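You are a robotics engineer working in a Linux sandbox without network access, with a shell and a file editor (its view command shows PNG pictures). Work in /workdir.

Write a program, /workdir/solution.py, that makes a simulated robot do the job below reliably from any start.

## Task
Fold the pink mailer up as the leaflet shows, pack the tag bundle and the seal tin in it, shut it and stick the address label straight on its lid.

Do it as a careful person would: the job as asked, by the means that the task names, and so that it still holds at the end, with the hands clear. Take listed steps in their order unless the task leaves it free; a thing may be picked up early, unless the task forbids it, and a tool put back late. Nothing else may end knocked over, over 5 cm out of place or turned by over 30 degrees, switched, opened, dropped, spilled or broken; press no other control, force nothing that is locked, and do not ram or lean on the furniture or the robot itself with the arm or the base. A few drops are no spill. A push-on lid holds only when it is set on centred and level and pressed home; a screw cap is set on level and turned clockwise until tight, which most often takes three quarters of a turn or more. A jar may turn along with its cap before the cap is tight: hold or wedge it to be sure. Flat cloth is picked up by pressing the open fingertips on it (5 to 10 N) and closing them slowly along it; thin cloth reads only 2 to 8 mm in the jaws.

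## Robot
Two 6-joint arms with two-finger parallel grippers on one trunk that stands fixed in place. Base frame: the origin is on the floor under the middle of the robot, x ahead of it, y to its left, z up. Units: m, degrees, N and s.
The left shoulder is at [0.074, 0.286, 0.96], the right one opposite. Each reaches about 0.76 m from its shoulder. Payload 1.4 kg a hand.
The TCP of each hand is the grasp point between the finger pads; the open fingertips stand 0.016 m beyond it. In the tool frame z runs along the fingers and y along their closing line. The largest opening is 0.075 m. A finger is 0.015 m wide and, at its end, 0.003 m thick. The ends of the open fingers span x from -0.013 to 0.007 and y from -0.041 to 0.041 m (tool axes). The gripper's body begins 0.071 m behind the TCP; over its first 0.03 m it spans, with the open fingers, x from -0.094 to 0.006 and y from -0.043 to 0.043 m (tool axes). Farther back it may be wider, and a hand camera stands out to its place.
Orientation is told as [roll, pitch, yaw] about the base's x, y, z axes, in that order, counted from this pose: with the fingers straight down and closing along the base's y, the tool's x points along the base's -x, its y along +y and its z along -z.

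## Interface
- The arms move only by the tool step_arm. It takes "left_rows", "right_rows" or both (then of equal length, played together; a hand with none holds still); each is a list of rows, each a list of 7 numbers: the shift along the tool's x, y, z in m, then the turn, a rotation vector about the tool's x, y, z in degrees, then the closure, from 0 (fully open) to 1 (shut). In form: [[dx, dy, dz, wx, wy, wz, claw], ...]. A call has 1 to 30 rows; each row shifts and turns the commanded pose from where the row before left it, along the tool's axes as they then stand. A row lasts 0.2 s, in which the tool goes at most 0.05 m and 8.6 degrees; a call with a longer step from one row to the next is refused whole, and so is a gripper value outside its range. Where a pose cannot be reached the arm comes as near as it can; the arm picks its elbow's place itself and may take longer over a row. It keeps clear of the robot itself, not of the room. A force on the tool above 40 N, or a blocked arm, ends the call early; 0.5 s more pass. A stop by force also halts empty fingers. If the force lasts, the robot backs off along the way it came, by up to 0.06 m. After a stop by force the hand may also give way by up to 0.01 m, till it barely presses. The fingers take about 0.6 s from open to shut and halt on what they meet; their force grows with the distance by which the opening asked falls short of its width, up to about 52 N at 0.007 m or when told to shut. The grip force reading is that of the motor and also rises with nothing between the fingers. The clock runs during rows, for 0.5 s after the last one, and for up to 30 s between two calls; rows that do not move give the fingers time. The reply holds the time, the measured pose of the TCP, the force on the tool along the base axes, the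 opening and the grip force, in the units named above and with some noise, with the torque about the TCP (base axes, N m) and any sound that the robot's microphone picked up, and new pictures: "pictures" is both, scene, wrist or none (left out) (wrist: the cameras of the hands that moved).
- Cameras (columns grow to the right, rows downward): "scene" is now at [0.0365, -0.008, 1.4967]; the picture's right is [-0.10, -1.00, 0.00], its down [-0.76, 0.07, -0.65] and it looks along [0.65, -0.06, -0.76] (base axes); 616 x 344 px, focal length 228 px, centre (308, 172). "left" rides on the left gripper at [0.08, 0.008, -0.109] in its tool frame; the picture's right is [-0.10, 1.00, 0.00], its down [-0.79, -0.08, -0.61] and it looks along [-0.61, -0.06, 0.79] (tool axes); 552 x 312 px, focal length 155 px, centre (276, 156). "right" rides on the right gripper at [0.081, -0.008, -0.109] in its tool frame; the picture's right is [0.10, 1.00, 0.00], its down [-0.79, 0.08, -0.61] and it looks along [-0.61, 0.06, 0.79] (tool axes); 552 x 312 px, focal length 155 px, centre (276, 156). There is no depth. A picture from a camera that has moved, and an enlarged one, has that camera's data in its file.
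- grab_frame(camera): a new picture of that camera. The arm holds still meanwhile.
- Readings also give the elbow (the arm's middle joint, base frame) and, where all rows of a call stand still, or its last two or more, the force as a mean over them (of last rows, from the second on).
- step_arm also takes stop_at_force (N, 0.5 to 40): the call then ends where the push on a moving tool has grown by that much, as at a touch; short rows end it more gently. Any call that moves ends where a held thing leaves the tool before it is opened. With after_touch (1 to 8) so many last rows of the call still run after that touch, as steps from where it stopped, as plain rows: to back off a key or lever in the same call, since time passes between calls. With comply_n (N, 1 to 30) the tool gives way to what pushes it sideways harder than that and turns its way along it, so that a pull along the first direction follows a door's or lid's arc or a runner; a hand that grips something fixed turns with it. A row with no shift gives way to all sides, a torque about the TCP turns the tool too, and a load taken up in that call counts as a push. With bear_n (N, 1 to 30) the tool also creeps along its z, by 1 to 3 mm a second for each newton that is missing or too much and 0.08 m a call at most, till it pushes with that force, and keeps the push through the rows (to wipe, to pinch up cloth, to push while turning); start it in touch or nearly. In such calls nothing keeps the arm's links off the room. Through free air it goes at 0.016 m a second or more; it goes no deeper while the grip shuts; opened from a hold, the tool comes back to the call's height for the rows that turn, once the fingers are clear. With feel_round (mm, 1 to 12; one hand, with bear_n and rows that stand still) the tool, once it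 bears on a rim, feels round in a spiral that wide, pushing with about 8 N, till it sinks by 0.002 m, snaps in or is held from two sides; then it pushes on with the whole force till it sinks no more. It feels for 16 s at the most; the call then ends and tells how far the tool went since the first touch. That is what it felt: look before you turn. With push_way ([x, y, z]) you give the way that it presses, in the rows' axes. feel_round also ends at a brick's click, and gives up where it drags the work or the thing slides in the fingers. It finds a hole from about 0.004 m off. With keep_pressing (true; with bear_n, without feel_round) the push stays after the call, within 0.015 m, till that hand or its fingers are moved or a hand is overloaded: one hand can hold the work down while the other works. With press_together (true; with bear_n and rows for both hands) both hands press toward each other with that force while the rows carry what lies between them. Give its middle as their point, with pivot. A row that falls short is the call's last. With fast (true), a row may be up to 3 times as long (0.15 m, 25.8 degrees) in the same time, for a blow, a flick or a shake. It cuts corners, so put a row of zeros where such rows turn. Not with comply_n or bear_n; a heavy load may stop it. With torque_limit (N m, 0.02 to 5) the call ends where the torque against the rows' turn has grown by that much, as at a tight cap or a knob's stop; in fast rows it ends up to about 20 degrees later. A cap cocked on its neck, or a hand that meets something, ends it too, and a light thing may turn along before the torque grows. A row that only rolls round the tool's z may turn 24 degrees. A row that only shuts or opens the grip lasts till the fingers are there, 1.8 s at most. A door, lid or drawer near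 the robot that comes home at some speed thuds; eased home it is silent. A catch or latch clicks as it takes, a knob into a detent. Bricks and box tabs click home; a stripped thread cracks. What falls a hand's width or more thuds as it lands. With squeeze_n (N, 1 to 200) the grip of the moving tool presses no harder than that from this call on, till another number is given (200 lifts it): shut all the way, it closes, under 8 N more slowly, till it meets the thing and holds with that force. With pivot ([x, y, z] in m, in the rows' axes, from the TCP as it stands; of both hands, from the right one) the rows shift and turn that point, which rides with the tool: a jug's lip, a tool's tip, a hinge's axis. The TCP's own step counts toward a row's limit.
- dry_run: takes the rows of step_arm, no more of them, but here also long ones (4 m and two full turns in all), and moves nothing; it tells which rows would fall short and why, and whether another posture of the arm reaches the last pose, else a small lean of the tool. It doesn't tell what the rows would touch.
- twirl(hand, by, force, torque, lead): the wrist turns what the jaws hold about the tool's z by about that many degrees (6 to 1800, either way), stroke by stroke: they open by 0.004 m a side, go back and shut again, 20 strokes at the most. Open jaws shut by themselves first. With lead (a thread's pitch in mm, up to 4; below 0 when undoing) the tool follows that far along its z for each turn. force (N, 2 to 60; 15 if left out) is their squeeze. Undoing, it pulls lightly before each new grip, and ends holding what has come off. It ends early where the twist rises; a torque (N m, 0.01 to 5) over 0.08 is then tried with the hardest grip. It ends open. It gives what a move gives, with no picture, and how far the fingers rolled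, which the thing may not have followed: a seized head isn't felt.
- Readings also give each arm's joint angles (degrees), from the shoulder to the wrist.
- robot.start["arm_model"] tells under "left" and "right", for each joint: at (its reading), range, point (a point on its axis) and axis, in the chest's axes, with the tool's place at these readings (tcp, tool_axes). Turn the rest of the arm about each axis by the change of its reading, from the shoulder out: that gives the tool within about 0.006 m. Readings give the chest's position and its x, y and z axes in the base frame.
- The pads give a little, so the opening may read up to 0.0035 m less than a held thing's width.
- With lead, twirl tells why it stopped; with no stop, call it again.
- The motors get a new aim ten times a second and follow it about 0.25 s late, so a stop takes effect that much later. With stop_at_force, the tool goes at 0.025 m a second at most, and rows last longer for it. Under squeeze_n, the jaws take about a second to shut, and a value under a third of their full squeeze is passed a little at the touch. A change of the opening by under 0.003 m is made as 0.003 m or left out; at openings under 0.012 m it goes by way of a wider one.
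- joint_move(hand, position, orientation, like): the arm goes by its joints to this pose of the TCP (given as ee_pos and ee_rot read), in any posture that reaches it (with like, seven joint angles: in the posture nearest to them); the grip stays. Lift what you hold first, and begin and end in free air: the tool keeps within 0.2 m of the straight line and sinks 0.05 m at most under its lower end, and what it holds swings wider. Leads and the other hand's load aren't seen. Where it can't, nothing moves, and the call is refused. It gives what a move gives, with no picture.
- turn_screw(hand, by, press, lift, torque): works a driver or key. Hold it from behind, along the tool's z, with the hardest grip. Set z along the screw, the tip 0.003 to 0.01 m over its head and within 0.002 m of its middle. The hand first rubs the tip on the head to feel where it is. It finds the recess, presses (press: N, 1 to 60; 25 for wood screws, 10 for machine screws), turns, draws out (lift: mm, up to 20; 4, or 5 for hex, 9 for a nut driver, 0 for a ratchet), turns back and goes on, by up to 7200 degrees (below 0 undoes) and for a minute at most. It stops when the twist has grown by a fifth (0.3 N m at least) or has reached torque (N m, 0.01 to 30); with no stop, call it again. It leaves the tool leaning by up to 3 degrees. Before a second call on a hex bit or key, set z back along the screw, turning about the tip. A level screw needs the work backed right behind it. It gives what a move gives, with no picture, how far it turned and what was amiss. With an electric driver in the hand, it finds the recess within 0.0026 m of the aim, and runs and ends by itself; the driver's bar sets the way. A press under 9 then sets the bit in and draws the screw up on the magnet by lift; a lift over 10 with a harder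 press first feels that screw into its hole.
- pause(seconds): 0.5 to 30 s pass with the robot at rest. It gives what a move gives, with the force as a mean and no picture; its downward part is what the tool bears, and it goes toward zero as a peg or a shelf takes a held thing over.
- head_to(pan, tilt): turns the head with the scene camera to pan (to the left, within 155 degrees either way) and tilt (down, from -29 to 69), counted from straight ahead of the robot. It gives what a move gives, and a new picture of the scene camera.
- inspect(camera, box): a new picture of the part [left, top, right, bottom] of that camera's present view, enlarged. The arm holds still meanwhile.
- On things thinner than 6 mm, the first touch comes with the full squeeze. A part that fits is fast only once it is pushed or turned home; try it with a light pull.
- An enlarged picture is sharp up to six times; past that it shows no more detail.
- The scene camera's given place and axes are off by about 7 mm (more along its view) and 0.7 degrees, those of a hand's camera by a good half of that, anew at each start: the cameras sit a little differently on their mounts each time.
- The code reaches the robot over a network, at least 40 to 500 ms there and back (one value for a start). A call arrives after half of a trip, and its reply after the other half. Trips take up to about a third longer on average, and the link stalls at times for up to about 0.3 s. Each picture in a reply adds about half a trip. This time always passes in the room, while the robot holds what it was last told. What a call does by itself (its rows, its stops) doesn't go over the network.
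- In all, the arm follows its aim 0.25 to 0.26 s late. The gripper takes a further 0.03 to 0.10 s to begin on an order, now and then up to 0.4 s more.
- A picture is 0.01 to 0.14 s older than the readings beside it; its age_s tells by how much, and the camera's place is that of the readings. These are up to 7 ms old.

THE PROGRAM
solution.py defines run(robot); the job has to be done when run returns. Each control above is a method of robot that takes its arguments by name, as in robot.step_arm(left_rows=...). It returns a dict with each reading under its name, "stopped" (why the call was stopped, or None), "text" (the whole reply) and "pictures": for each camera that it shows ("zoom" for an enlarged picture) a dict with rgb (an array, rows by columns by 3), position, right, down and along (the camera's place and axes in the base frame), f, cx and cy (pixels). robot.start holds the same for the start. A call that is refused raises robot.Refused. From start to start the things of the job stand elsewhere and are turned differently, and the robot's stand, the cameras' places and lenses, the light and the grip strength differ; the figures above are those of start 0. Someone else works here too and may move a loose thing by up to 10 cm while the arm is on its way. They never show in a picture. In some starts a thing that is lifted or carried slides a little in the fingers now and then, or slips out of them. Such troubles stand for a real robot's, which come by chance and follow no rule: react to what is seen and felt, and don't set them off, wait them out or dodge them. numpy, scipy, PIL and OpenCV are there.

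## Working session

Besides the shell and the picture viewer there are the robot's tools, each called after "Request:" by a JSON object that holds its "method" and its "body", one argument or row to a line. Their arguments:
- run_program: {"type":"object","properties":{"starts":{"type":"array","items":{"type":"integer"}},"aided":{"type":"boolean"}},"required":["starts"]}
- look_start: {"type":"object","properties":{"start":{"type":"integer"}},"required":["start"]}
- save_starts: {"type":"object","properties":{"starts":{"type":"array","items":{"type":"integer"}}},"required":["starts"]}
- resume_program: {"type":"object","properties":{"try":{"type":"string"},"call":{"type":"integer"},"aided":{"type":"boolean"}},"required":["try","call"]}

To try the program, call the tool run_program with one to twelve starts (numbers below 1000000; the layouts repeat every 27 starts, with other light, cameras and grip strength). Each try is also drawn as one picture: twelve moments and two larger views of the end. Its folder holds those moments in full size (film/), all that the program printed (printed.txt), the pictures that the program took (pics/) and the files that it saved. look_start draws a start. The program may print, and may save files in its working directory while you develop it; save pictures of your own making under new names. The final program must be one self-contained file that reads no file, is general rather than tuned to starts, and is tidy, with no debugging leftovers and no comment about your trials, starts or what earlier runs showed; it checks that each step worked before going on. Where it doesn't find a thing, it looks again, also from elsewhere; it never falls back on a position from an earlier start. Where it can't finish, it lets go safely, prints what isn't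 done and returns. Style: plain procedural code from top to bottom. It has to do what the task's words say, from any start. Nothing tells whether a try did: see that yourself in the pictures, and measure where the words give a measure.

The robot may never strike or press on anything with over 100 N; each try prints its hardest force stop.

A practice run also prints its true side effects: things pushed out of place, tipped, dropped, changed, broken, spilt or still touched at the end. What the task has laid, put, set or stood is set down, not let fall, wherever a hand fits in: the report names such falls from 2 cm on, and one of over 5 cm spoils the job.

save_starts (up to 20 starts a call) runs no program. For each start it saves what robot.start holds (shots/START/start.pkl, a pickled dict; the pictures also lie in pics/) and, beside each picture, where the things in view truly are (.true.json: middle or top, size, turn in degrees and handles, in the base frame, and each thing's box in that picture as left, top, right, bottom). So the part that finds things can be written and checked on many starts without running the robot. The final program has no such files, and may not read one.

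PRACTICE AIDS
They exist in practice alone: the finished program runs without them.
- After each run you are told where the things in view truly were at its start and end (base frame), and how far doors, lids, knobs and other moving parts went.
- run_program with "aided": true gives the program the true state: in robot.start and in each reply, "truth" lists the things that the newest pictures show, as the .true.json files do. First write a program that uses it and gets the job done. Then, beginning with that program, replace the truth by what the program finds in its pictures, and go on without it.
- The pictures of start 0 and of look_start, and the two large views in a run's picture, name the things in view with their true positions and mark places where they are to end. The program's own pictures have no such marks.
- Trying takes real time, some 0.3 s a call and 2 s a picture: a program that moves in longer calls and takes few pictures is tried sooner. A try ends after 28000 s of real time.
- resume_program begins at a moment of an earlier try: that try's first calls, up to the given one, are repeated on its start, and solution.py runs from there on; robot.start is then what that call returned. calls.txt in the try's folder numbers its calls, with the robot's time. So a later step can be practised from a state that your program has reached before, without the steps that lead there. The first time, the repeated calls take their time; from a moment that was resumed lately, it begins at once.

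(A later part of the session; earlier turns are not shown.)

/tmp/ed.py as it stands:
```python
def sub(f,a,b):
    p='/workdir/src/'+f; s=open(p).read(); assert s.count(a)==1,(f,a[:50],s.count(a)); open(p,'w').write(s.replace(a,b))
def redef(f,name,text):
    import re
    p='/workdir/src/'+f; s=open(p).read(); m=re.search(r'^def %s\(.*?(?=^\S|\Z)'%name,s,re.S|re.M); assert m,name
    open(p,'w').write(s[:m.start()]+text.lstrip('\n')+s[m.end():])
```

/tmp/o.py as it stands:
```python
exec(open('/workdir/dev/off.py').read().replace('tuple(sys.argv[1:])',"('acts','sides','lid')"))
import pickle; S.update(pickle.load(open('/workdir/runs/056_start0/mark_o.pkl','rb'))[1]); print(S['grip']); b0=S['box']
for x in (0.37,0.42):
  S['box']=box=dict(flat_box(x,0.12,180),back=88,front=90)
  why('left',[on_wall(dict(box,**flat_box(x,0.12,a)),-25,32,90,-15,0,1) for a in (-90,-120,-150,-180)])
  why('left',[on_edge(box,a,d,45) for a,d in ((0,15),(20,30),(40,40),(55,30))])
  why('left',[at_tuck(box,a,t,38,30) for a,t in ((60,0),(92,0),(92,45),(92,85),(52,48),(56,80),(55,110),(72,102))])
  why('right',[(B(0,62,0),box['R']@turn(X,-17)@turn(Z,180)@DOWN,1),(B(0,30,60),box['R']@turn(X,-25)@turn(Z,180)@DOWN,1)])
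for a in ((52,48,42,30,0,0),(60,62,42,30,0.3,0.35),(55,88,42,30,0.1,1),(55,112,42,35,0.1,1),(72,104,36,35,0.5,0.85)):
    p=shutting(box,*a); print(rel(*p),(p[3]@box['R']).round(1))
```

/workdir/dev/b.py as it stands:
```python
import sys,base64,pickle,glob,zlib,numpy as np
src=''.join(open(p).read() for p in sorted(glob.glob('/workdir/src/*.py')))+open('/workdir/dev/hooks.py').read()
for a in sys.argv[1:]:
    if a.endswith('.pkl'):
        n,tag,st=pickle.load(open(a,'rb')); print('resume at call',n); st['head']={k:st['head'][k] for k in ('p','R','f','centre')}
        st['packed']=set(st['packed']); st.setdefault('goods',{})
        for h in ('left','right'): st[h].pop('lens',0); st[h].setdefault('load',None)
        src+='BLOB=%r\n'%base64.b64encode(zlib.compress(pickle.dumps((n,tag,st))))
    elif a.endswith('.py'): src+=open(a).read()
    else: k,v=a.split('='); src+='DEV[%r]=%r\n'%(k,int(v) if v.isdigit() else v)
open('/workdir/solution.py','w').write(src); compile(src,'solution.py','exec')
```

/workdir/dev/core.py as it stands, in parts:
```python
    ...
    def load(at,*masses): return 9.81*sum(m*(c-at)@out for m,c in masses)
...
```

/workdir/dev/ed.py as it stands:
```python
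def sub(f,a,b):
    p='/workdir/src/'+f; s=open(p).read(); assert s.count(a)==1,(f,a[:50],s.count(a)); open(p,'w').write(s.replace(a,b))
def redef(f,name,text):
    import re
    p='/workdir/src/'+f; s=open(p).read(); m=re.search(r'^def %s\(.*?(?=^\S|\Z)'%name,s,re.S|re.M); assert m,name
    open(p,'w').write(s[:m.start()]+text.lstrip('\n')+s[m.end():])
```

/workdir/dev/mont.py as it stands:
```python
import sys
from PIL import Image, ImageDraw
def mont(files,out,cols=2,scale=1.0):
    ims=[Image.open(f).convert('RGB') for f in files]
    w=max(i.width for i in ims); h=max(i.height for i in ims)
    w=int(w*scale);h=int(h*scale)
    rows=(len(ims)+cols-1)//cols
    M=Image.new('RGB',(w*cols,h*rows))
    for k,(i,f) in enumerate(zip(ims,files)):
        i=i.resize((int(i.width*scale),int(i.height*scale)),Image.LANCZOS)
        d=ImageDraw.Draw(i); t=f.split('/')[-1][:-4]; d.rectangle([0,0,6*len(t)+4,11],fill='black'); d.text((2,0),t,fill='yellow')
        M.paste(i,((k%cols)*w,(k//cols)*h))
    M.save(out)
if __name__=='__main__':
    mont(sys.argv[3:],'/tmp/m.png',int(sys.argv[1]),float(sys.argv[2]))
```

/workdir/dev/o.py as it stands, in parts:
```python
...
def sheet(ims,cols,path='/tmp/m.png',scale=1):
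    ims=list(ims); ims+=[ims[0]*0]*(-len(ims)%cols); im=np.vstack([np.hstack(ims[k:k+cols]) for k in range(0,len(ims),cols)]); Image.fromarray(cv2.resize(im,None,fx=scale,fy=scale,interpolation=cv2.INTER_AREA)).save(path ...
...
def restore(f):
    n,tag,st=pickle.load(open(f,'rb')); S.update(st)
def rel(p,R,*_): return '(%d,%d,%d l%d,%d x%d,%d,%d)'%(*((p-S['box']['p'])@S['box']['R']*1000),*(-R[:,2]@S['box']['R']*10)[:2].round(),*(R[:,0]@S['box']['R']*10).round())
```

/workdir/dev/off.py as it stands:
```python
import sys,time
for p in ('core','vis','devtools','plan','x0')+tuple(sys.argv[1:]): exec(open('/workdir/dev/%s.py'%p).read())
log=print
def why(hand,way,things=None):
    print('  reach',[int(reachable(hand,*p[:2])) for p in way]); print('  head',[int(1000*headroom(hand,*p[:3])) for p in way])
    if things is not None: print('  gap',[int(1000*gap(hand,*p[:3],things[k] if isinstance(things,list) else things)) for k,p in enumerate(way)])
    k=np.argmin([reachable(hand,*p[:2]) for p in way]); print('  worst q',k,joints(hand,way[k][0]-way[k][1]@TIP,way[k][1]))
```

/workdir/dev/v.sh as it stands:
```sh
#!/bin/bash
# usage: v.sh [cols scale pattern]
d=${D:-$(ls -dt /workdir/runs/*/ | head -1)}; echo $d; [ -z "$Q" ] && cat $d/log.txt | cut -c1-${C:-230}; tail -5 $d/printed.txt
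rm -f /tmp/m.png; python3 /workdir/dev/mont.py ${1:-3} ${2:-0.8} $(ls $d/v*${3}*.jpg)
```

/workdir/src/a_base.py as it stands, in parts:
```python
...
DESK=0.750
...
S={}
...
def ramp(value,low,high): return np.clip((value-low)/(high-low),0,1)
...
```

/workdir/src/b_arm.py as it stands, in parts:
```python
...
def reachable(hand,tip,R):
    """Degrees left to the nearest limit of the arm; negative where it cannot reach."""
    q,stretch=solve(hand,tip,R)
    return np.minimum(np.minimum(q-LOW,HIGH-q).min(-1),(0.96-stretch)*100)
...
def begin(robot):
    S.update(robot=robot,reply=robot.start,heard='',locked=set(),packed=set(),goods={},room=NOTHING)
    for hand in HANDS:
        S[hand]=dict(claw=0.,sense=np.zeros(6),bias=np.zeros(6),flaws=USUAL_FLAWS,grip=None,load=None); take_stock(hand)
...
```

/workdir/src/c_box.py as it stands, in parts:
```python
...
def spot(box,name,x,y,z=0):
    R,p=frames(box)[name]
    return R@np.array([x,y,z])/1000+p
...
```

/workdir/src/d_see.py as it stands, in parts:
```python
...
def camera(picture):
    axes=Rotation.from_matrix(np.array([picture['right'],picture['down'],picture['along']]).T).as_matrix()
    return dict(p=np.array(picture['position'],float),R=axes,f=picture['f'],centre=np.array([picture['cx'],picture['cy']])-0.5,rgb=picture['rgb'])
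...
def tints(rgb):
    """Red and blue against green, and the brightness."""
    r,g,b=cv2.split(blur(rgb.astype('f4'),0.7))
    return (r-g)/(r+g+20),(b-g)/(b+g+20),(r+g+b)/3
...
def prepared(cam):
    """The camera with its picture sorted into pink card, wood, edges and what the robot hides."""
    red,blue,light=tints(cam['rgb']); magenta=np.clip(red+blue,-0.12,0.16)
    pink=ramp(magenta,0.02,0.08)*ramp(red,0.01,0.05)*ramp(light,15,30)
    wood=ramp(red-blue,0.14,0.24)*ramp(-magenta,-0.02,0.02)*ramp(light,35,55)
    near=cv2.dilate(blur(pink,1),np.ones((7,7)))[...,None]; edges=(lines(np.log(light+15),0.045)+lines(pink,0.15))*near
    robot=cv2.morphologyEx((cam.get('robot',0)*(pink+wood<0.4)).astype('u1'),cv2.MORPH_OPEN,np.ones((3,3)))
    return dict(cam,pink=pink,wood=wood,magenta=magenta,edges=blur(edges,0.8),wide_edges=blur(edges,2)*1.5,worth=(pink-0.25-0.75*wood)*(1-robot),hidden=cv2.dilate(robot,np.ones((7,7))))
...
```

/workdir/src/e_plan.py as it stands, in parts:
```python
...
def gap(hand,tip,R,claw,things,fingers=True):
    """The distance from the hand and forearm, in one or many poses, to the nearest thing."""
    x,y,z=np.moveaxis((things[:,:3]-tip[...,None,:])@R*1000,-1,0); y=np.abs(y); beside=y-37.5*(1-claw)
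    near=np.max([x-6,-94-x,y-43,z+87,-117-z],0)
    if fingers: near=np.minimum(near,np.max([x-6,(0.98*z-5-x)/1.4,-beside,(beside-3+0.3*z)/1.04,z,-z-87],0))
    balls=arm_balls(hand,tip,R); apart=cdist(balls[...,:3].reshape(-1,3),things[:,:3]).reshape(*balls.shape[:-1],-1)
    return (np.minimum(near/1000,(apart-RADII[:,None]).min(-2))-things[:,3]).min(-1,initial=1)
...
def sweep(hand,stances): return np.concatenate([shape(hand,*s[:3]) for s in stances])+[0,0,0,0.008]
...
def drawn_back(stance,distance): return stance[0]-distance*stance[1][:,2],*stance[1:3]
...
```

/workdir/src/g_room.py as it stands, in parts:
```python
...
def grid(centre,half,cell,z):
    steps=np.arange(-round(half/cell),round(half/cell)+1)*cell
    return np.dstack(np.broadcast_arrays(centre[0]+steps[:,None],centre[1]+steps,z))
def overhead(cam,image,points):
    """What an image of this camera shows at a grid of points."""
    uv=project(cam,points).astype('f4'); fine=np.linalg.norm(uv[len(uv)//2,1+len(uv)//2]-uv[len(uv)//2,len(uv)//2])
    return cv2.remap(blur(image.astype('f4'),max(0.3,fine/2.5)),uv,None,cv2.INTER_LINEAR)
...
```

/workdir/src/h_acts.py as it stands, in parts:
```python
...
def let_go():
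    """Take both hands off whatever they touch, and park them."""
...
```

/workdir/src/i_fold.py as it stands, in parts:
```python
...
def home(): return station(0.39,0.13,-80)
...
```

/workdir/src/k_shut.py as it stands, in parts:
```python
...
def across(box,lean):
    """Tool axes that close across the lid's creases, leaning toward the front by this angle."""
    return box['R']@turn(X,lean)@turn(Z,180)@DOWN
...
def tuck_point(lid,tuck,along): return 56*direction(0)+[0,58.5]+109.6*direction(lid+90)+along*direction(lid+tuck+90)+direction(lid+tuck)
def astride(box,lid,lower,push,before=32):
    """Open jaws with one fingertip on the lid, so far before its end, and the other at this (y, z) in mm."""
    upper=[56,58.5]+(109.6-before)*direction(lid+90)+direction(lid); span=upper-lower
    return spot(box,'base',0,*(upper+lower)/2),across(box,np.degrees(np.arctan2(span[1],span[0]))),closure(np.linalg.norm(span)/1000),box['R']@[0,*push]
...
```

```bash
cd /workdir; python3 - <<'E'
exec(open('/workdir/dev/ed.py').read())
redef('k_shut.py','tucking','''
def tucking(box):
    """The jaws close on the lid's end to keep the tuck flap bent, take it down and press it home."""
    stations=((box['lid']-3,box['tuck'],36,18,(0,0)),(48,95,40,24,(1.5,0)),(47,121,40,35,(2.5,0)),(54,121,40,36,(2.5,-0.5)),(62,118,37,36,(2,-1)),(70,107,28,32,(1.5,-1)))
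    way=[astride(box,lid,tuck_point(lid,tuck,along),push,before) for lid,tuck,along,before,push in stations]
    return way+[astride(box,lid,np.array([-70,z]),(0,-force)) for lid,z,force in ((74,63,1),(82,48,2),(90,38,4),(90,38,10))]
''')
exec(open('/workdir/dev/o.py').read())
restore('runs/079_start0/mark_curl.pkl')
for lid,tuck in ((54,63),(50,58),(58,78)):
    box=S['box']=dict(S['box'],lid=lid,tuck=tuck)
    stop=(spot(box,'base',0,55,1),across(box,-17),1); th=sweep('right',[stop])-[0,0,0,0.008]
    way=[drawn_back(tucking(box)[0],0.04)]+tucking(box)
    print('gap',[int(1000*gap('left',*w[:3],th)) for w in way],'reach',min(int(reachable('left',*w[:2])) for w in way),[rel(*w) for w in way[1:4]])
E
python3 dev/b.py runs/079_start0/mark_curl.pkl
```

```text
gap [36, 31, 42, 32, 37, 44, 54, 55, 60, 62, 62] reach 18 ['(0,-38,115 l0,-1 x10,0,0)', '(0,-28,108 l0,-3 x10,0,0)', '(0,-15,102 l0,-4 x10,0,0)']
gap [24, 17, 42, 32, 37, 44, 54, 55, 60, 62, 62] reach 12 ['(0,-34,123 l0,1 x10,0,0)', '(0,-28,108 l0,-3 x10,0,0)', '(0,-15,102 l0,-4 x10,0,0)']
gap [52, 52, 42, 32, 37, 44, 54, 55, 60, 62, 62] reach 24 ['(0,-39,104 l0,-3 x10,0,0)', '(0,-28,108 l0,-3 x10,0,0)', '(0,-15,102 l0,-4 x10,0,0)']
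resume at call 508
```

Request:
{"method": "resume_program", "body": {
  "try": "079_start0",
  "call": 508,
  "aided": true
}}

```text
start 0: the program ran to its end; ended at 1319 s after 102 calls; force stops 0; side effects: none; picture: runs/082_start0/film.png
truly, at the start (base frame, m): pink mailer middle [0.428, 0.124, 0.751], turned -103.0 degrees; tag bundle middle [0.436, -0.348, 0.768], turned -18.0 degrees; pink mailer inside top [0.432, 0.123, 0.752], turned -103.0 degrees; seal tin middle [0.412, -0.421, 0.767], turned -18.0 degrees; address label middle [0.464, -0.262, 0.834], turned -18.0 degrees; pink mailer right front ear middle [0.322, 0.038, 0.751], turned to -0.0 degrees (shut 90.0, open 0.0); pink mailer front wall middle [0.345, 0.143, 0.751], turned to 0.0 degrees (shut 90.0, open 0.0); pink mailer right outer wall middle [0.401, 0.012, 0.751], turned to -0.0 degrees (shut 90.0, open 0.0); pink mailer right wall top middle [0.394, -0.019, 0.751], turned to 0.0 degrees (shut 90.0, open 0.0); pink mailer right inner wall middle [0.387, -0.049, 0.751], turned to 0.0 degrees (shut 90.0, open 0.0); pink mailer right back ear middle [0.484, -0.001, 0.751], turned to 0.0 degrees (shut 90.0, open 0.0); pink mailer left front ear middle [0.371, 0.248, 0.751], turned to -0.0 degrees (shut 90.0, open 0.0); pink mailer back wall middle [0.511, 0.104, 0.751], turned to -0.0 degrees (shut 90.0, open 0.0); pink mailer left outer wall middle [0.454, 0.236, 0.751], turned to -0.0 degrees (shut 90.0, open 0.0); pink mailer left wall top middle [0.461, 0.266, 0.751], turned to 0.0 degrees (shut 90.0, open 0.0); label feeder middle [0.476, -0.223, 0.796], turned -18.0 degrees
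truly, at the end (base frame, m): pink mailer middle [0.389, 0.125, 0.751], turned 175.0 degrees; tag bundle middle [0.42, 0.121, 0.761], turned -89.0 degrees; pink mailer inside top [0.389, 0.121, 0.752], turned 175.0 degrees; seal tin middle [0.35, 0.125, 0.76], turned -5.0 degrees; address label middle [0.372, 0.129, 0.808], turned -6.0 degrees; swap goods board middle [0.45, -0.305, 0.754], turned -18.0 degrees; pink mailer front wall middle [0.394, 0.181, 0.78], turned to 89.6 degrees (shut 90.0, open 0.0); pink mailer tuck flap middle [0.394, 0.179, 0.779], turned to 88.2 degrees (shut 90.0, open 0.0); pink mailer right wall top middle [0.306, 0.132, 0.809], turned to 88.3 degrees (shut 90.0, open 0.0); label feeder middle [0.476, -0.223, 0.796], turned -18.0 degrees; pink mailer right lid wing middle [0.316, 0.132, 0.786], turned to 100.0 degrees (shut 90.0, open 0.0); pink mailer right outer wall middle [0.304, 0.132, 0.78], turned to 89.6 degrees (shut 90.0, open 0.0); pink mailer lid middle [0.389, 0.125, 0.807], turned to 91.3 degrees (shut 90.0, open 0.0)
truly, parts that move: pink mailer right front ear turns from 90 (shut) to 0 (open) degrees: -0 at the start, -0 to -0 on the way, -0 at the end; pink mailer front wall turns from 90 (shut) to 0 (open) degrees: 0 at the start, 0 to 91 on the way, 89.6 at the end; pink mailer right outer wall turns from 90 (shut) to 0 (open) degrees: -0 at the start, -0 to 89.6 on the way, 89.6 at the end; pink mailer right wall top turns from 90 (shut) to 0 (open) degrees: 0 at the start, 0 to 88.4 on the way, 88.3 at the end; pink mailer right inner wall turns from 90 (shut) to 0 (open) degrees: 0 at the start, 0 to 0 on the way, 0 at the end; pink mailer right back ear turns from 90 (shut) to 0 (open) degrees: 0 at the start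, 0 to 0 on the way, 0 at the end; pink mailer left front ear turns from 90 (shut) to 0 (open) degrees: -0 at the start, -0 to -0 on the way, -0 at the end; pink mailer back wall turns from 90 (shut) to 0 (open) degrees: -0 at the start, -0 to 91.3 on the way, 90.8 at the end
```

```bash
cd /workdir; C=170 dev/v.sh 4 0.6 | grep -v '^  \+[~^F]\| == \|held thing' | sed 's/R[BFW]E\? .*//'
```

```text
/workdir/runs/082_start0/
[508] #### curl  t=1114 real=0
[517]     curl left lag [ 3 20  7] push 3.1
[518]     peek T(388 120 751 174 t0)  front 91 back 90 lid 52 tuck 114 
[525]   look (392 124 175 t0) 0.69 T(388 120 751 174 t0)  lid 55 tuck 67/63 RG 100 LG ?/102
[533]     tuck left lag [ 0 -1  2] push 1.5
[534]     peek T(388 121 751 174 t0)  front 91 back 90 lid 54 tuck 97 
[535]     tuck left lag [0 6 2] push 2.5
[536]     peek T(388 121 751 174 t0)  front 91 back 90 lid 55 tuck 114 
[537]     tuck left lag [-1  5  4] push 2.5
[538]     peek T(388 121 751 174 t0)  front 91 back 90 lid 62 tuck 114 
[539]     tuck left lag [-1  3  5] push 2.2
[540]     peek T(388 121 751 174 t0)  front 91 back 90 lid 69 tuck 114 
[541]     tuck left lag [-1 -2  2] push 1.8
[542]     peek T(388 121 751 174 t0)  front 91 back 90 lid 71 tuck 114 
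[543]     tuck left lag [-4 -1  6] push 1.0
[544]     peek T(389 125 751 175 t0)  front 90 back 90 lid 78 tuck 100 
[545]     tuck left lag [-2 -2  5] push 2.0
[546]     peek T(389 125 751 175 t0)  front 90 back 90 lid 85 tuck 94 
[547]     tuck left lag [-2  1  3] push 4.0
[548]     peek T(389 126 751 175 t0)  front 90 back 91 lid 92 tuck 88 
[549]     tuck left lag [-2  1  4] push 10.0
[550]     peek T(389 126 751 175 t0)  front 90 back 91 lid 92 tuck 88 
[555]   look (393 129 176 t0) 0.72 T(389 125 751 175 t0)  lid 92 tuck 88 RG 100/115 LG ?/102
[555] #### label  t=1200 real=118
[556]   sight address label [393. 162. 809.] 87 0.01 (array([ 464., -262.,  834.]), -18.0, 0)
[557]   sight address label [ 472. -253.  834.] -17 1.50 (array([ 464., -262.,  834.]), -18.0, 0)
[560]   sight address label [ 471. -262.  834.] -17 1.47 (array([ 464., -262.,  834.]), -18.0, 0)
[561] label here 0.8 there inf None
[561] take the label cost 0.8
[561] pinch right [-20   0   1] [ 0.581  0.771 -0.259]
[567]   sight address label [ 469. -263.  834.] -15 1.35 (array([ 464., -262.,  834.]), -18.0, 0)
[571]     pinch right lag [-3 -1  3] push 0.0
[572] opening 0.0
[573]     pinch T(389 125 751 175 t0)  front 90 back 91 tuck 88 RR 88
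[575]   look (393 129 176 t0) 0.69 T(389 125 751 175 t0)  lid ?/94 tuck 88 RG 100/115 LG ?/102
[575] lay the label cost 0.6
[575] pin the label down cost 0.0
[581]   LABEL held [20. -6. 91.] yaw -1.0 tilt 25 [0.823, 0.862]
[582]     lay right lag [ 1  1 -2] push 0.0
[583]   LABEL laid [17. -3. 62.] yaw -1.0 tilt 5 [0.806, 0.82]
[588]     hold left lag [1 0 0] push 10.0
[594]   look (393 129 176 t0) 0.72 T(389 125 751 175 t0)  lid 92 tuck 88 RG 100/115 LG ?/102
[595]   sight address label [375. 133. 809.] -4 1.09 (array([372., 129., 809.]), -6.0, 2)
[595] #### press  t=1270 real=230
[596]   sight address label [375. 133. 809.] -4 1.09 (array([372., 129., 809.]), -6.0, 2)
[596] press the label on cost 0.0
[608]   look (393 129 176 t0) 0.69 T(389 125 751 175 t0)  lid 91 tuck 88/93 RG 100/115 LG ?/103
[609]   sight address label [375. 134. 809.] -4 1.10 (array([372., 129., 808.]), -6.0, 2)
[609] askew 0.8617680136011927
[610]   LABEL end [17. -3. 57.] yaw -1.0 tilt 2 [0.806, 0.81]
[610] FINISHED real=280
```

```bash
cd /workdir/runs/082_start0; python3 ../../dev/mont.py 3 0.7 v567* v573* v581* v583* v595* v610*
```

```text
(no output)
```

View /tmp/m.png

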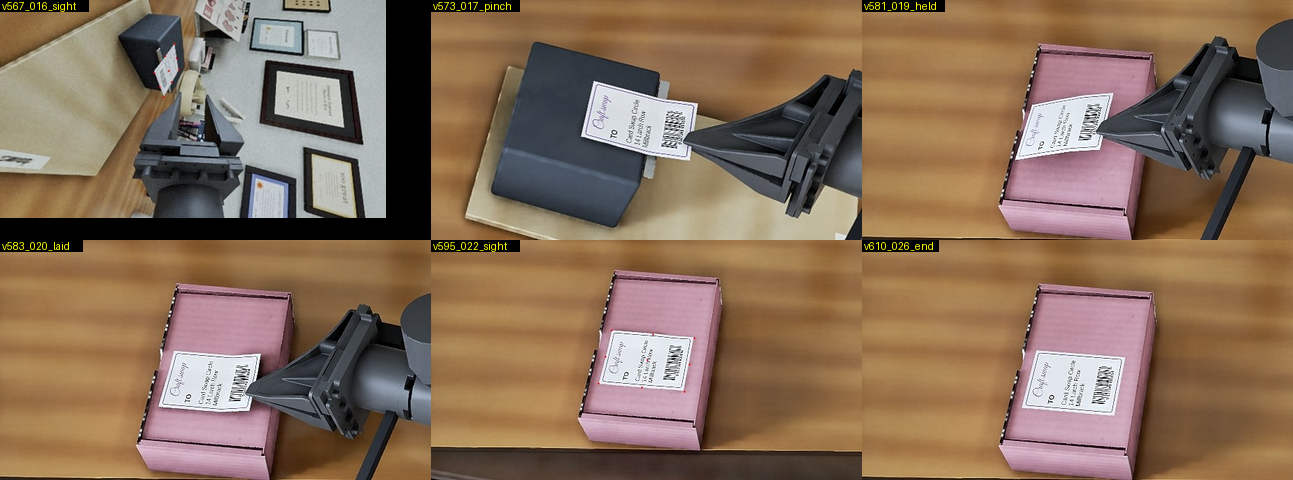

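```bash
cd /workdir; cat > src/m_run.py <<'E'
#= The job
def run(robot):
    stages=[('fold the mailer up',fold_up),('pack it',pack_up),('shut it',shut_up),('stick the label on',label_up)]; begin(robot)
    while stages:
        try: stages[0][1](); stages.pop(0)
        except Exception as snag:
            print('Giving up: %s. Not done: %s.'%(snag,', '.join(what for what,_ in stages))); let_go(); return
    print('The mailer is folded, packed, shut and labelled.')
E
cat > dev/s.sh <<'E'
#!/bin/bash
# usage: s.sh RUNGLOB... : short summary of each run
for g in "$@"; do for d in /workdir/runs/$g*/; do echo "=== $(basename $d) $(grep -c '' $d/calls.txt) calls"; python3 - $d <<'P'
import sys,re
L=open(sys.argv[1]+'log.txt').read().split('\n'); out=[]; tag=None; n=0
for l in L:
    m=re.match(r'\[(\d+)\] (.*)',l)
    if not m: continue
    t=m[2].strip()
    if t.startswith('####'): out.append(' %s@%s:'%(t.split()[1],m[1]))
    elif t.startswith('=='): out.append('n' if 'slide' in t or 'toward' in t else '*')
    elif re.match('SNAG|STOP|FINISHED|FAILED|HALT|askew|LABEL end|stopped: stopped.*(force|blocked)',t): out.append(' <%s %s>'%(m[1],t[:70]))
    elif t.startswith('poor'): out.append('p')
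    elif t.startswith('!!'): out.append('!')
    elif ' cost ' in t and float(t.split()[-1])>12: out.append('{%s}'%t.replace('the ','').replace(' cost',''))
print(re.sub('!+','!',''.join(out))); print(L[-3] if 'FAILED' in '\n'.join(L[-14:]) else '')
P
done; done
E
chmod +x dev/s.sh; python3 dev/b.py once=0
```

```text
(no output)
```

Request:
{"method": "run_program", "body": {
  "starts": [1,2,3,4],
  "aided": true
}}

```text
start 1: the program ran to its end; ended at 57 s after 38 calls; force stops 0; side effects: none; picture: runs/083_start1/film.png
truly, at the start (base frame, m): pink mailer middle [0.473, 0.279, 0.751], turned -24.0 degrees; tag bundle middle [0.532, -0.26, 0.768], turned 33.0 degrees; pink mailer inside top [0.475, 0.283, 0.752], turned -24.0 degrees; seal tin middle [0.574, -0.325, 0.767], turned 33.0 degrees; address label middle [0.483, -0.184, 0.834], turned 33.0 degrees; pink mailer left front ear middle [0.341, 0.246, 0.751], turned to -0.0 degrees (shut 90.0, open 0.0); pink mailer front wall middle [0.439, 0.202, 0.751], turned to 0.0 degrees (shut 90.0, open 0.0); pink mailer left outer wall middle [0.368, 0.326, 0.751], turned to -0.0 degrees (shut 90.0, open 0.0); pink mailer left wall top middle [0.34, 0.338, 0.751], turned to -0.0 degrees (shut 90.0, open 0.0); pink mailer left inner wall middle [0.311, 0.351, 0.751], turned to -0.0 degrees (shut 90.0, open 0.0); pink mailer right front ear middle [0.539, 0.159, 0.751], turned to -0.0 degrees (shut 90.0, open 0.0); pink mailer left back ear middle [0.408, 0.399, 0.751], turned to 0.0 degrees (shut 90.0, open 0.0); label feeder middle [0.461, -0.15, 0.796], turned 33.0 degrees; pink mailer right outer wall middle [0.579, 0.233, 0.751], turned to -0.0 degrees (shut 90.0,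 open 0.0); pink mailer back wall middle [0.508, 0.357, 0.751], turned to -0.0 degrees (shut 90.0, open 0.0); pink mailer right wall top middle [0.607, 0.22, 0.751], turned to 0.0 degrees (shut 90.0, open 0.0)
truly, at the end (base frame, m): pink mailer middle [0.473, 0.279, 0.751], turned -24.0 degrees; tag bundle middle [0.532, -0.26, 0.768], turned 33.0 degrees; pink mailer inside top [0.475, 0.283, 0.752], turned -24.0 degrees; seal tin middle [0.574, -0.325, 0.767], turned 33.0 degrees; address label middle [0.483, -0.184, 0.834], turned 33.0 degrees; pink mailer left inner wall middle [0.311, 0.351, 0.751], turned to -0.0 degrees (shut 90.0, open 0.0); pink mailer left wall top middle [0.34, 0.338, 0.751], turned to -0.0 degrees (shut 90.0, open 0.0); pink mailer left back ear middle [0.408, 0.399, 0.751], turned to 0.0 degrees (shut 90.0, open 0.0); pink mailer left lid wing middle [0.451, 0.475, 0.751], turned to 0.0 degrees (shut 90.0, open 0.0); pink mailer left outer wall middle [0.368, 0.326, 0.751], turned to -0.0 degrees (shut 90.0, open 0.0); pink mailer left front ear middle [0.341, 0.246, 0.751], turned to -0.0 degrees (shut 90.0, open 0.0); pink mailer back wall middle [0.508, 0.357, 0.751], turned to -0.0 degrees (shut 90.0, open 0.0); pink mailer lid middle [0.541, 0.434, 0.751], turned to 0.0 degrees (shut 90.0, open 0.0); pink mailer tuck flap middle [0.574, 0.508, 0.751], turned to -0.0 degrees (shut 90.0, open 0.0); pink mailer front wall middle [0.439, 0.202, 0.751], turned to 0.0 degrees (shut 90.0, open 0.0); swap goods board middle [0.508, -0.222, 0.754], turned 33.0 degrees
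truly, parts that move: pink mailer left front ear turns from 90 (shut) to 0 (open) degrees: -0 at the start, -0 to -0 on the way, -0 at the end; pink mailer front wall turns from 90 (shut) to 0 (open) degrees: 0 at the start, 0 to 0 on the way, 0 at the end; pink mailer left outer wall turns from 90 (shut) to 0 (open) degrees: -0 at the start, -0 to -0 on the way, -0 at the end; pink mailer left wall top turns from 90 (shut) to 0 (open) degrees: -0 at the start, -0 to -0 on the way, -0 at the end; pink mailer left inner wall turns from 90 (shut) to 0 (open) degrees: -0 at the start, -0 to -0 on the way, -0 at the end; pink mailer right front ear turns from 90 (shut) to 0 (open) degrees: -0 at the start, -0 to -0 on the way, -0 at the end; pink mailer left back ear turns from 90 (shut) to 0 (open) degrees: 0 at the start, 0 to 0 on the way, 0 at the end; pink mailer right outer wall turns from 90 (shut) to 0 (open) degrees: -0 at the start, -0 to -0 on the way, -0 at the end

start 2: the program ran to its end; ended at 1028 s after 457 calls; force stops 0; side effects: none; picture: runs/083_start2/film.png
truly, at the start (base frame, m): pink mailer middle [0.4, 0.095, 0.751], turned -115.0 degrees; tag bundle middle [0.546, -0.283, 0.768], turned 75.0 degrees; pink mailer inside top [0.404, 0.093, 0.752], turned -115.0 degrees; seal tin middle [0.621, -0.303, 0.767], turned 75.0 degrees; address label middle [0.459, -0.259, 0.834], turned 75.0 degrees; pink mailer right front ear middle [0.279, 0.033, 0.751], turned to -0.0 degrees (shut 90.0, open 0.0); pink mailer front wall middle [0.324, 0.131, 0.751], turned to 0.0 degrees (shut 90.0, open 0.0); pink mailer right outer wall middle [0.351, -0.009, 0.751], turned to -0.0 degrees (shut 90.0, open 0.0); pink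 mailer right wall top middle [0.337, -0.037, 0.751], turned to -0.0 degrees (shut 90.0, open 0.0); pink mailer right inner wall middle [0.324, -0.065, 0.751], turned to 0.0 degrees (shut 90.0, open 0.0); pink mailer right back ear middle [0.429, -0.038, 0.751], turned to 0.0 degrees (shut 90.0, open 0.0); pink mailer left front ear middle [0.372, 0.228, 0.751], turned to -0.0 degrees (shut 90.0, open 0.0); pink mailer back wall middle [0.477, 0.058, 0.751], turned to -0.0 degrees (shut 90.0, open 0.0); pink mailer left outer wall middle [0.45, 0.199, 0.751], turned to -0.0 degrees (shut 90.0, open 0.0); pink mailer left wall top middle [0.463, 0.227, 0.751], turned to 0.0 degrees (shut 90.0, open 0.0); pink mailer right lid wing middle [0.512, -0.068, 0.751], turned to 0.0 degrees (shut 90.0, open 0.0)
truly, at the end (base frame, m): pink mailer middle [0.411, 0.151, 0.751], turned -89.0 degrees; tag bundle middle [0.546, -0.283, 0.768], turned 75.0 degrees; pink mailer inside top [0.415, 0.152, 0.752], turned -89.0 degrees; seal tin middle [0.621, -0.303, 0.767], turned 75.0 degrees; address label middle [0.459, -0.259, 0.834], turned 75.0 degrees; pink mailer left wall top middle [0.41, 0.274, 0.799], turned to 29.9 degrees (shut 90.0, open 0.0); pink mailer left inner wall middle [0.41, 0.248, 0.813], turned to 73.8 degrees (shut 90.0, open 0.0); pink mailer left lid wing middle [0.476, 0.251, 0.865], turned to 9.1 degrees (shut 90.0, open 0.0); pink mailer left front ear middle [0.357, 0.238, 0.788], turned to 81.4 degrees (shut 90.0, open 0.0); label feeder middle [0.42, -0.248, 0.796], turned 75.0 degrees; pink mailer left outer wall middle [0.41, 0.256, 0.774], turned to 51.2 degrees (shut 90.0, open 0.0); pink mailer left back ear middle [0.447, 0.239, 0.782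], turned to 81.3 degrees (shut 90.0, open 0.0); pink mailer tuck flap middle [0.485, 0.152, 0.943], turned to 0.0 degrees (shut 90.0, open 0.0); swap goods board middle [0.503, -0.271, 0.754], turned 75.0 degrees; pink mailer lid middle [0.48, 0.152, 0.863], turned to 6.5 degrees (shut 90.0, open 0.0); pink mailer front wall middle [0.338, 0.151, 0.774], turned to 52.6 degrees (shut 90.0, open 0.0)
truly, parts that move: pink mailer right front ear turns from 90 (shut) to 0 (open) degrees: -0 at the start, -0 to 138.5 on the way, 80.7 at the end; pink mailer front wall turns from 90 (shut) to 0 (open) degrees: 0 at the start, -6.5 to 89.9 on the way, 52.6 at the end; pink mailer right outer wall turns from 90 (shut) to 0 (open) degrees: -0 at the start, -0.1 to 1.6 on the way, 0.3 at the end; pink mailer right wall top turns from 90 (shut) to 0 (open) degrees: -0 at the start, -0.2 to 1.3 on the way, -0 at the end; pink mailer right inner wall turns from 90 (shut) to 0 (open) degrees: 0 at the start, 0 to 1 on the way, 0.1 at the end; pink mailer right back ear turns from 90 (shut) to 0 (open) degrees: 0 at the start, -9.6 to 136.1 on the way, 78.8 at the end; pink mailer left front ear turns from 90 (shut) to 0 (open) degrees: -0 at the start, -0 to 137 on the way, 81.4 at the end; pink mailer back wall turns from 90 (shut) to 0 (open) degrees: -0 at the start, -1.5 to 108.1 on the way, 80.2 at the end

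start 3: the program ran to its end; ended at 718 s after 266 calls; force stops 0; side effects: none; picture: runs/083_start3/film.png
truly, at the start (base frame, m): pink mailer middle [0.44, 0.185, 0.751], turned -89.0 degrees; tag bundle middle [0.405, -0.216, 0.768], turned -165.0 degrees; pink mailer inside top [0.444, 0.185, 0.752], turned -89.0 degrees; seal tin middle [0.386, -0.141, 0.767], turned -165.0 degrees; address label middle [0.428, -0.303, 0.834], turned -165.0 degrees; pink mailer right front ear middle [0.359, 0.076, 0.751], turned to -0.0 degrees (shut 90.0, open 0.0); pink mailer front wall middle [0.356, 0.184, 0.751], turned to 0.0 degrees (shut 90.0, open 0.0); pink mailer right outer wall middle [0.442, 0.07, 0.751], turned to -0.0 degrees (shut 90.0, open 0.0); pink mailer right wall top middle [0.443, 0.039, 0.751], turned to 0.0 degrees (shut 90.0, open 0.0); swap goods board middle [0.417, -0.259, 0.754], turned -165.0 degrees; pink mailer left front ear middle [0.355, 0.292, 0.751], turned to -0.0 degrees (shut 90.0, open 0.0); pink mailer right inner wall middle [0.443, 0.008, 0.751], turned to 0.0 degrees (shut 90.0, open 0.0); pink mailer left outer wall middle [0.438, 0.3, 0.751], turned to -0.0 degrees (shut 90.0, open 0.0); label feeder middle [0.439, -0.342, 0.796], turned -165.0 degrees; pink mailer right back ear middle [0.526, 0.079, 0.751], turned to 0.0 degrees (shut 90.0, open 0.0); pink mailer back wall middle [0.525, 0.187, 0.751], turned to -0.0 degrees (shut 90.0, open 0.0)
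truly, at the end (base frame, m): pink mailer middle [0.361, 0.134, 0.751], turned -67.0 degrees; tag bundle middle [0.405, -0.216, 0.768], turned -165.0 degrees; pink mailer inside top [0.365, 0.136, 0.752], turned -67.0 degrees; seal tin middle [0.386, -0.141, 0.767], turned -165.0 degrees; address label middle [0.428, -0.303, 0.834], turned -165.0 degrees; label feeder middle [0.439, -0.342, 0.796], turned -165.0 degrees; pink mailer left lid wing middle [0.404, 0.261, 0.861], turned to 12.2 degrees (shut 90.0, open 0.0); pink mailer left inner wall middle [0.29, 0.297, 0.751], turned to -0.0 degrees (shut 90.0, open 0.0); pink mailer left wall top middle [0.303, 0.269, 0.751], turned to -0.0 degrees (shut 90.0, open 0.0); pink mailer left back ear middle [0.365, 0.23, 0.785], turned to 83.6 degrees (shut 90.0, open 0.0); swap goods board middle [0.417, -0.259, 0.754], turned -165.0 degrees; pink mailer left outer wall middle [0.315, 0.24, 0.751], turned to 0.0 degrees (shut 90.0, open 0.0); pink mailer left front ear middle [0.25, 0.204, 0.771], turned to -0.0 degrees (shut 90.0, open 0.0); pink mailer tuck flap middle [0.471, 0.182, 0.934], turned to 0.1 degrees (shut 90.0, open 0.0); pink mailer lid middle [0.447, 0.172, 0.858], turned to 0.7 degrees (shut 90.0, open 0.0); pink mailer back wall middle [0.421, 0.161, 0.778], turned to 70.3 degrees (shut 90.0, open 0.0)
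truly, parts that move: pink mailer right front ear turns from 90 (shut) to 0 (open) degrees: -0 at the start, -0 to 2.5 on the way, 1.2 at the end; pink mailer front wall turns from 90 (shut) to 0 (open) degrees: 0 at the start, -6.5 to 86.1 on the way, 47.4 at the end; pink mailer right outer wall turns from 90 (shut) to 0 (open) degrees: -0 at the start, -0.1 to 1.8 on the way, 0 at the end; pink mailer right wall top turns from 90 (shut) to 0 (open) degrees: 0 at the start, -0.2 to 1.6 on the way, -0.1 at the end; pink mailer left front ear turns from 90 (shut) to 0 (open) degrees: -0 at the start, -0 to -0 on the way, -0 at the end; pink mailer right inner wall turns from 90 (shut) to 0 (open) degrees: 0 at the start, 0 to 1.5 on the way, 0.1 at the end; pink mailer left outer wall turns from 90 (shut) to 0 (open) degrees: -0 at the start, -0.6 to 0.6 on the way, 0 at the end; pink mailer right back ear turns from 90 (shut) to 0 (open) degrees: 0 at the start, -4.9 to 136.2 on the way, 79.9 at the end
While trying to fold the right front ear, found no room to hold the front wall.
While trying to fold the right front ear, found no room to hold the front wall.
While trying to fold the right front ear, found no room to hold the front wall.
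While trying to fold the right front ear, found no room to hold the front wall.

start 4: the program ran to its end; ended at 9 s after 6 calls; force stops 0; side effects: none; picture: runs/083_start4/film.png
truly, at the start (base frame, m): pink mailer middle [0.462, 0.206, 0.751], turned -123.0 degrees; tag bundle middle [0.636, -0.149, 0.768], turned 81.0 degrees; pink mailer inside top [0.465, 0.203, 0.752], turned -123.0 degrees; seal tin middle [0.712, -0.161, 0.767], turned 81.0 degrees; address label middle [0.546, -0.135, 0.834], turned 81.0 degrees; pink mailer right front ear middle [0.333, 0.16, 0.751], turned to -0.0 degrees (shut 90.0, open 0.0); pink mailer right wall top middle [0.382, 0.083, 0.751], turned to -0.0 degrees (shut 90.0, open 0.0); pink mailer right outer wall middle [0.399, 0.109, 0.751], turned to -0.0 degrees (shut 90.0, open 0.0); pink mailer right inner wall middle [0.365, 0.057, 0.751], turned to -0.0 degrees (shut 90.0, open 0.0); pink mailer front wall middle [0.391, 0.252, 0.751], turned to 0.0 degrees (shut 90.0, open 0.0); pink mailer right back ear middle [0.473, 0.07, 0.751], turned to 0.0 degrees (shut 90.0, open 0.0); pink mailer back wall middle [0.533, 0.159, 0.751], turned to -0.0 degrees (shut 90.0, open 0.0); pink mailer left front ear middle [0.451, 0.342, 0.751], turned to -0.0 degrees (shut 90.0, open 0.0); pink mailer left outer wall middle [0.524, 0.302, 0.751], turned to -0.0 degrees (shut 90.0, open 0.0); pink mailer right lid wing middle [0.551, 0.03, 0.751], turned to 0.0 degrees (shut 90.0, open 0.0); pink mailer lid middle [0.603, 0.114, 0.751], turned to 0.0 degrees (shut 90.0, open 0.0)
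truly, at the end (base frame, m): pink mailer middle [0.462, 0.206, 0.751], turned -123.0 degrees; tag bundle middle [0.636, -0.149, 0.768], turned 81.0 degrees; pink mailer inside top [0.465, 0.203, 0.752], turned -123.0 degrees; seal tin middle [0.712, -0.161, 0.767], turned 81.0 degrees; address label middle [0.546, -0.135, 0.834], turned 81.0 degrees; pink mailer left front ear middle [0.451, 0.342, 0.751], turned to -0.0 degrees (shut 90.0, open 0.0); pink mailer front wall middle [0.391, 0.252, 0.751], turned to 0.0 degrees (shut 90.0, open 0.0); pink mailer left outer wall middle [0.524, 0.302, 0.751], turned to -0.0 degrees (shut 90.0, open 0.0); pink mailer left wall top middle [0.541, 0.328, 0.751], turned to 0.0 degrees (shut 90.0, open 0.0); pink mailer left inner wall middle [0.558, 0.354, 0.751], turned to 0.0 degrees (shut 90.0, open 0.0); pink mailer right front ear middle [0.333, 0.16, 0.751], turned to -0.0 degrees (shut 90.0, open 0.0)
truly, parts that move: pink mailer right front ear turns from 90 (shut) to 0 (open) degrees: -0 at the start, -0 to -0 on the way, -0 at the end; pink mailer right wall top turns from 90 (shut) to 0 (open) degrees: -0 at the start, -0 to -0 on the way, -0 at the end; pink mailer right outer wall turns from 90 (shut) to 0 (open) degrees: -0 at the start, -0 to -0 on the way, -0 at the end; pink mailer right inner wall turns from 90 (shut) to 0 (open) degrees: -0 at the start, -0 to -0 on the way, -0 at the end; pink mailer front wall turns from 90 (shut) to 0 (open) degrees: 0 at the start, 0 to 0 on the way, 0 at the end; pink mailer right back ear turns from 90 (shut) to 0 (open) degrees: 0 at the start, 0 to 0 on the way, 0 at the end; pink mailer back wall turns from 90 (shut) to 0 (open) degrees: -0 at the start, -0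 to -0 on the way, -0 at the end; pink mailer left front ear turns from 90 (shut) to 0 (open) degrees: -0 at the start, -0 to -0 on the way, -0 at the end
```

```bash
cd /workdir; dev/s.sh 083 084 085 086
```

```text
=== 083_start1 38 calls
 ready@0: <38 FAILED ld_up>

=== 083_start2 457 calls
 ready@0: back@75:*nnn half@145:* front@161:* over@178:** bright@210:* bleft@228:* fright@247:* fleft@265:* sleft@284:**** <457 FAILED         ^^^^^^^^^^^^^^^^^^^^^^^^^^^^^^^^^^^^^>
RuntimeError: could not close the left side
=== 083_start3 266 calls
 ready@0: back@75:*nn half@133:* front@148:* over@165:***{bend back wall over 15.5}!* bright@226:* bleft@243:* fright@262:*{hold front wall 27.4} <262 SNAG found no room to hold the front wall>*{hold front wall 27.5} <263 SNAG found no room to hold the front wall>*{hold front wall 27.4} <264 SNAG found no room to hold the front wall>*{hold front wall 27.5} <265 SNAG found no room to hold the front wall> <266 FAILED    ^^^^^^^^^^^^^^^^^^^^^^^^^^^^^^^^^^^^^>
RuntimeError: could not fold the right front ear
=== 083_start4 6 calls
 ready@0: <6 FAILED d_to(pan=0,tilt=58); S['head']=snapshot(); S['box']=find_mailer>
RuntimeError: found no edge of the desk
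=== 084*  calls
=== 085*  calls
=== 086*  callsgrep: /workdir/runs/084*//calls.txt: No such file or directory
Traceback (most recent call last):
  File "<stdin>", line 2, in <module>
FileNotFoundError: [Errno 2] No such file or directory: '/workdir/runs/084*/log.txt'
grep: /workdir/runs/085*//calls.txt: No such file or directory
Traceback (most recent call last):
  File "<stdin>", line 2, in <module>
FileNotFoundError: [Errno 2] No such file or directory: '/workdir/runs/085*/log.txt'
grep: /workdir/runs/086*//calls.txt: No such file or directory
Traceback (most recent call last):
  File "<stdin>", line 2, in <module>
FileNotFoundError: [Errno 2] No such file or directory: '/workdir/runs/086*/log.txt'
```

```bash
cd /workdir/runs; tail -12 083_start1/log.txt | cut -c1-200; ls 083_start1/pics | tr '\n' ' '; ls 083_start4/pics | tr '\n' ' '; python3 ../dev/mont.py 2 1 $(ls 083_start4/pics/*scene.png | tail -1) $(ls 083_start1/pics/*scene.png | tail -1)
```

```text
    ~~~~^^^^^^^^^^^^^^^^^^^
  File "solution.py", line 1397, in step
    action(*a,**k)
    ~~~~~~^^^^^^^^
  File "solution.py", line 804, in get_ready
    for stance in sorted(viewpoints(hand,spot(before,'base',0,40),10),key=lambda stance:joints(hand,*stance[:2])[5]): travel(hand,stance,0.05); views.append(hand_view(hand))
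                         ~~~~~~~~~~^^^^^^^^^^^^^^^^^^^^^^^^^^^^^^^^^^
  File "solution.py", line 486, in viewpoints
    if len(tips)<count: raise RuntimeError('the %s hand cannot look from there'%hand)
                        ^^^^^^^^^^^^^^^^^^^^^^^^^^^^^^^^^^^^^^^^^^^^^^^^^^^^^^^^^^^^^
RuntimeError: the right hand cannot look from there

000_left.json 000_left.png 000_right.json 000_right.png 000_scene.json 000_scene.png 003_scene.json 003_scene.png 004_scene.json 004_scene.png 005_scene.json 005_scene.png 006_zoom.json 006_zoom.png 007_zoom.json 007_zoom.png 011_left.json 011_left.png 015_left.json 015_left.png 018_left.json 018_left.png 022_left.json 022_left.png 025_left.json 025_left.png 029_left.json 029_left.png 033_left.json 033_left.png 036_left.json 036_left.png 040_left.json 040_left.png 043_left.json 043_left.png 000_left.json 000_left.png 000_right.json 000_right.png 000_scene.json 000_scene.png 004_scene.json 004_scene.png 005_scene.json 005_scene.png 006_scene.json 006_scene.png 007_zoom.json 007_zoom.png 
```

View /tmp/m.png

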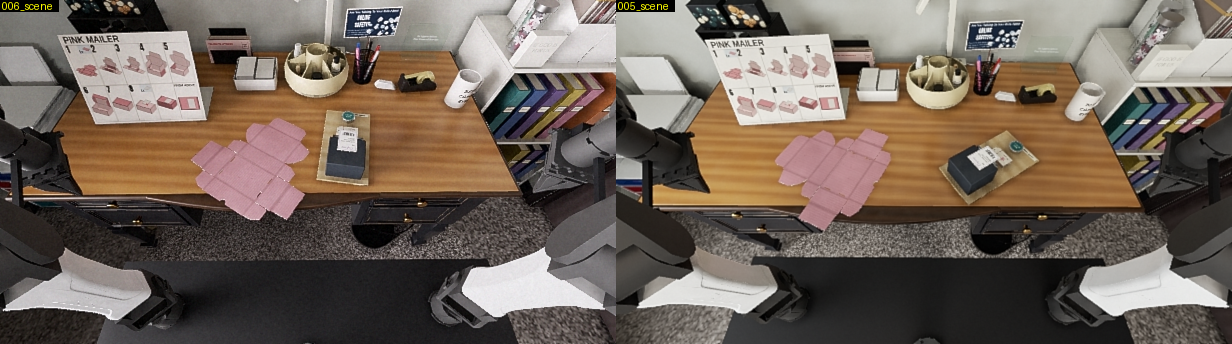

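```bash
cd /workdir; cat >> dev/o.py <<'E'
def pic(f):
    j=json.load(open(f[:-4]+'.json')); j['rgb']=np.array(Image.open(f).convert('RGB')); return camera(j)
E
ls shots | tr '\n' ' '; cat runs/083_start4/pics/006_scene.json; python3 - <<'E'
exec(open('/workdir/dev/o.py').read())
cam=prepared(pic('runs/083_start4/pics/006_scene.png'))
light=tints(cam['rgb'])[2]; top=cam['wood']*ramp(light/np.median(light[cam['wood']>0.5]),0.55,0.75)
points=grid((0.45,0),0.45,0.002,DESK)[50:250,50::3]; wood=overhead(cam,top,points)
print(points[0,0],points[-1,-1]); print(wood[130:170,10].round(1))
sheet([np.dstack([cv2.resize((a*255).astype('u1'),(616,344))]*3) for a in (top,wood[::-1,::-1])],2)
E
```

```text
0 1 10 11 12 13 14 15 16 17 18 19 2 20 21 22 23 24 25 26 27 28 3 4 5 6 7 8 9 {"position": [0.0273, -0.0002, 1.485], "right": [-0.0017, -1.0, 0.0], "down": [-0.8479, 0.0014, -0.5301], "along": [0.5301, -0.0009, -0.8479], "f": 255.7, "cx": 308.0, "cy": 172.0, "age_s": 0.123}[ 0.1  -0.35  0.75] [0.498 0.448 0.75 ]
[0.  0.  0.  0.  0.  0.  0.  0.  0.  0.  0.  0.  0.  0.  0.  0.  0.  0.  0.  0.  0.  0.1 0.2 0.3 0.6 0.7 0.9 1.  1.  1.  1.  1.  1.  1.  1.  1.  1.  1.  1.  1. ]
```

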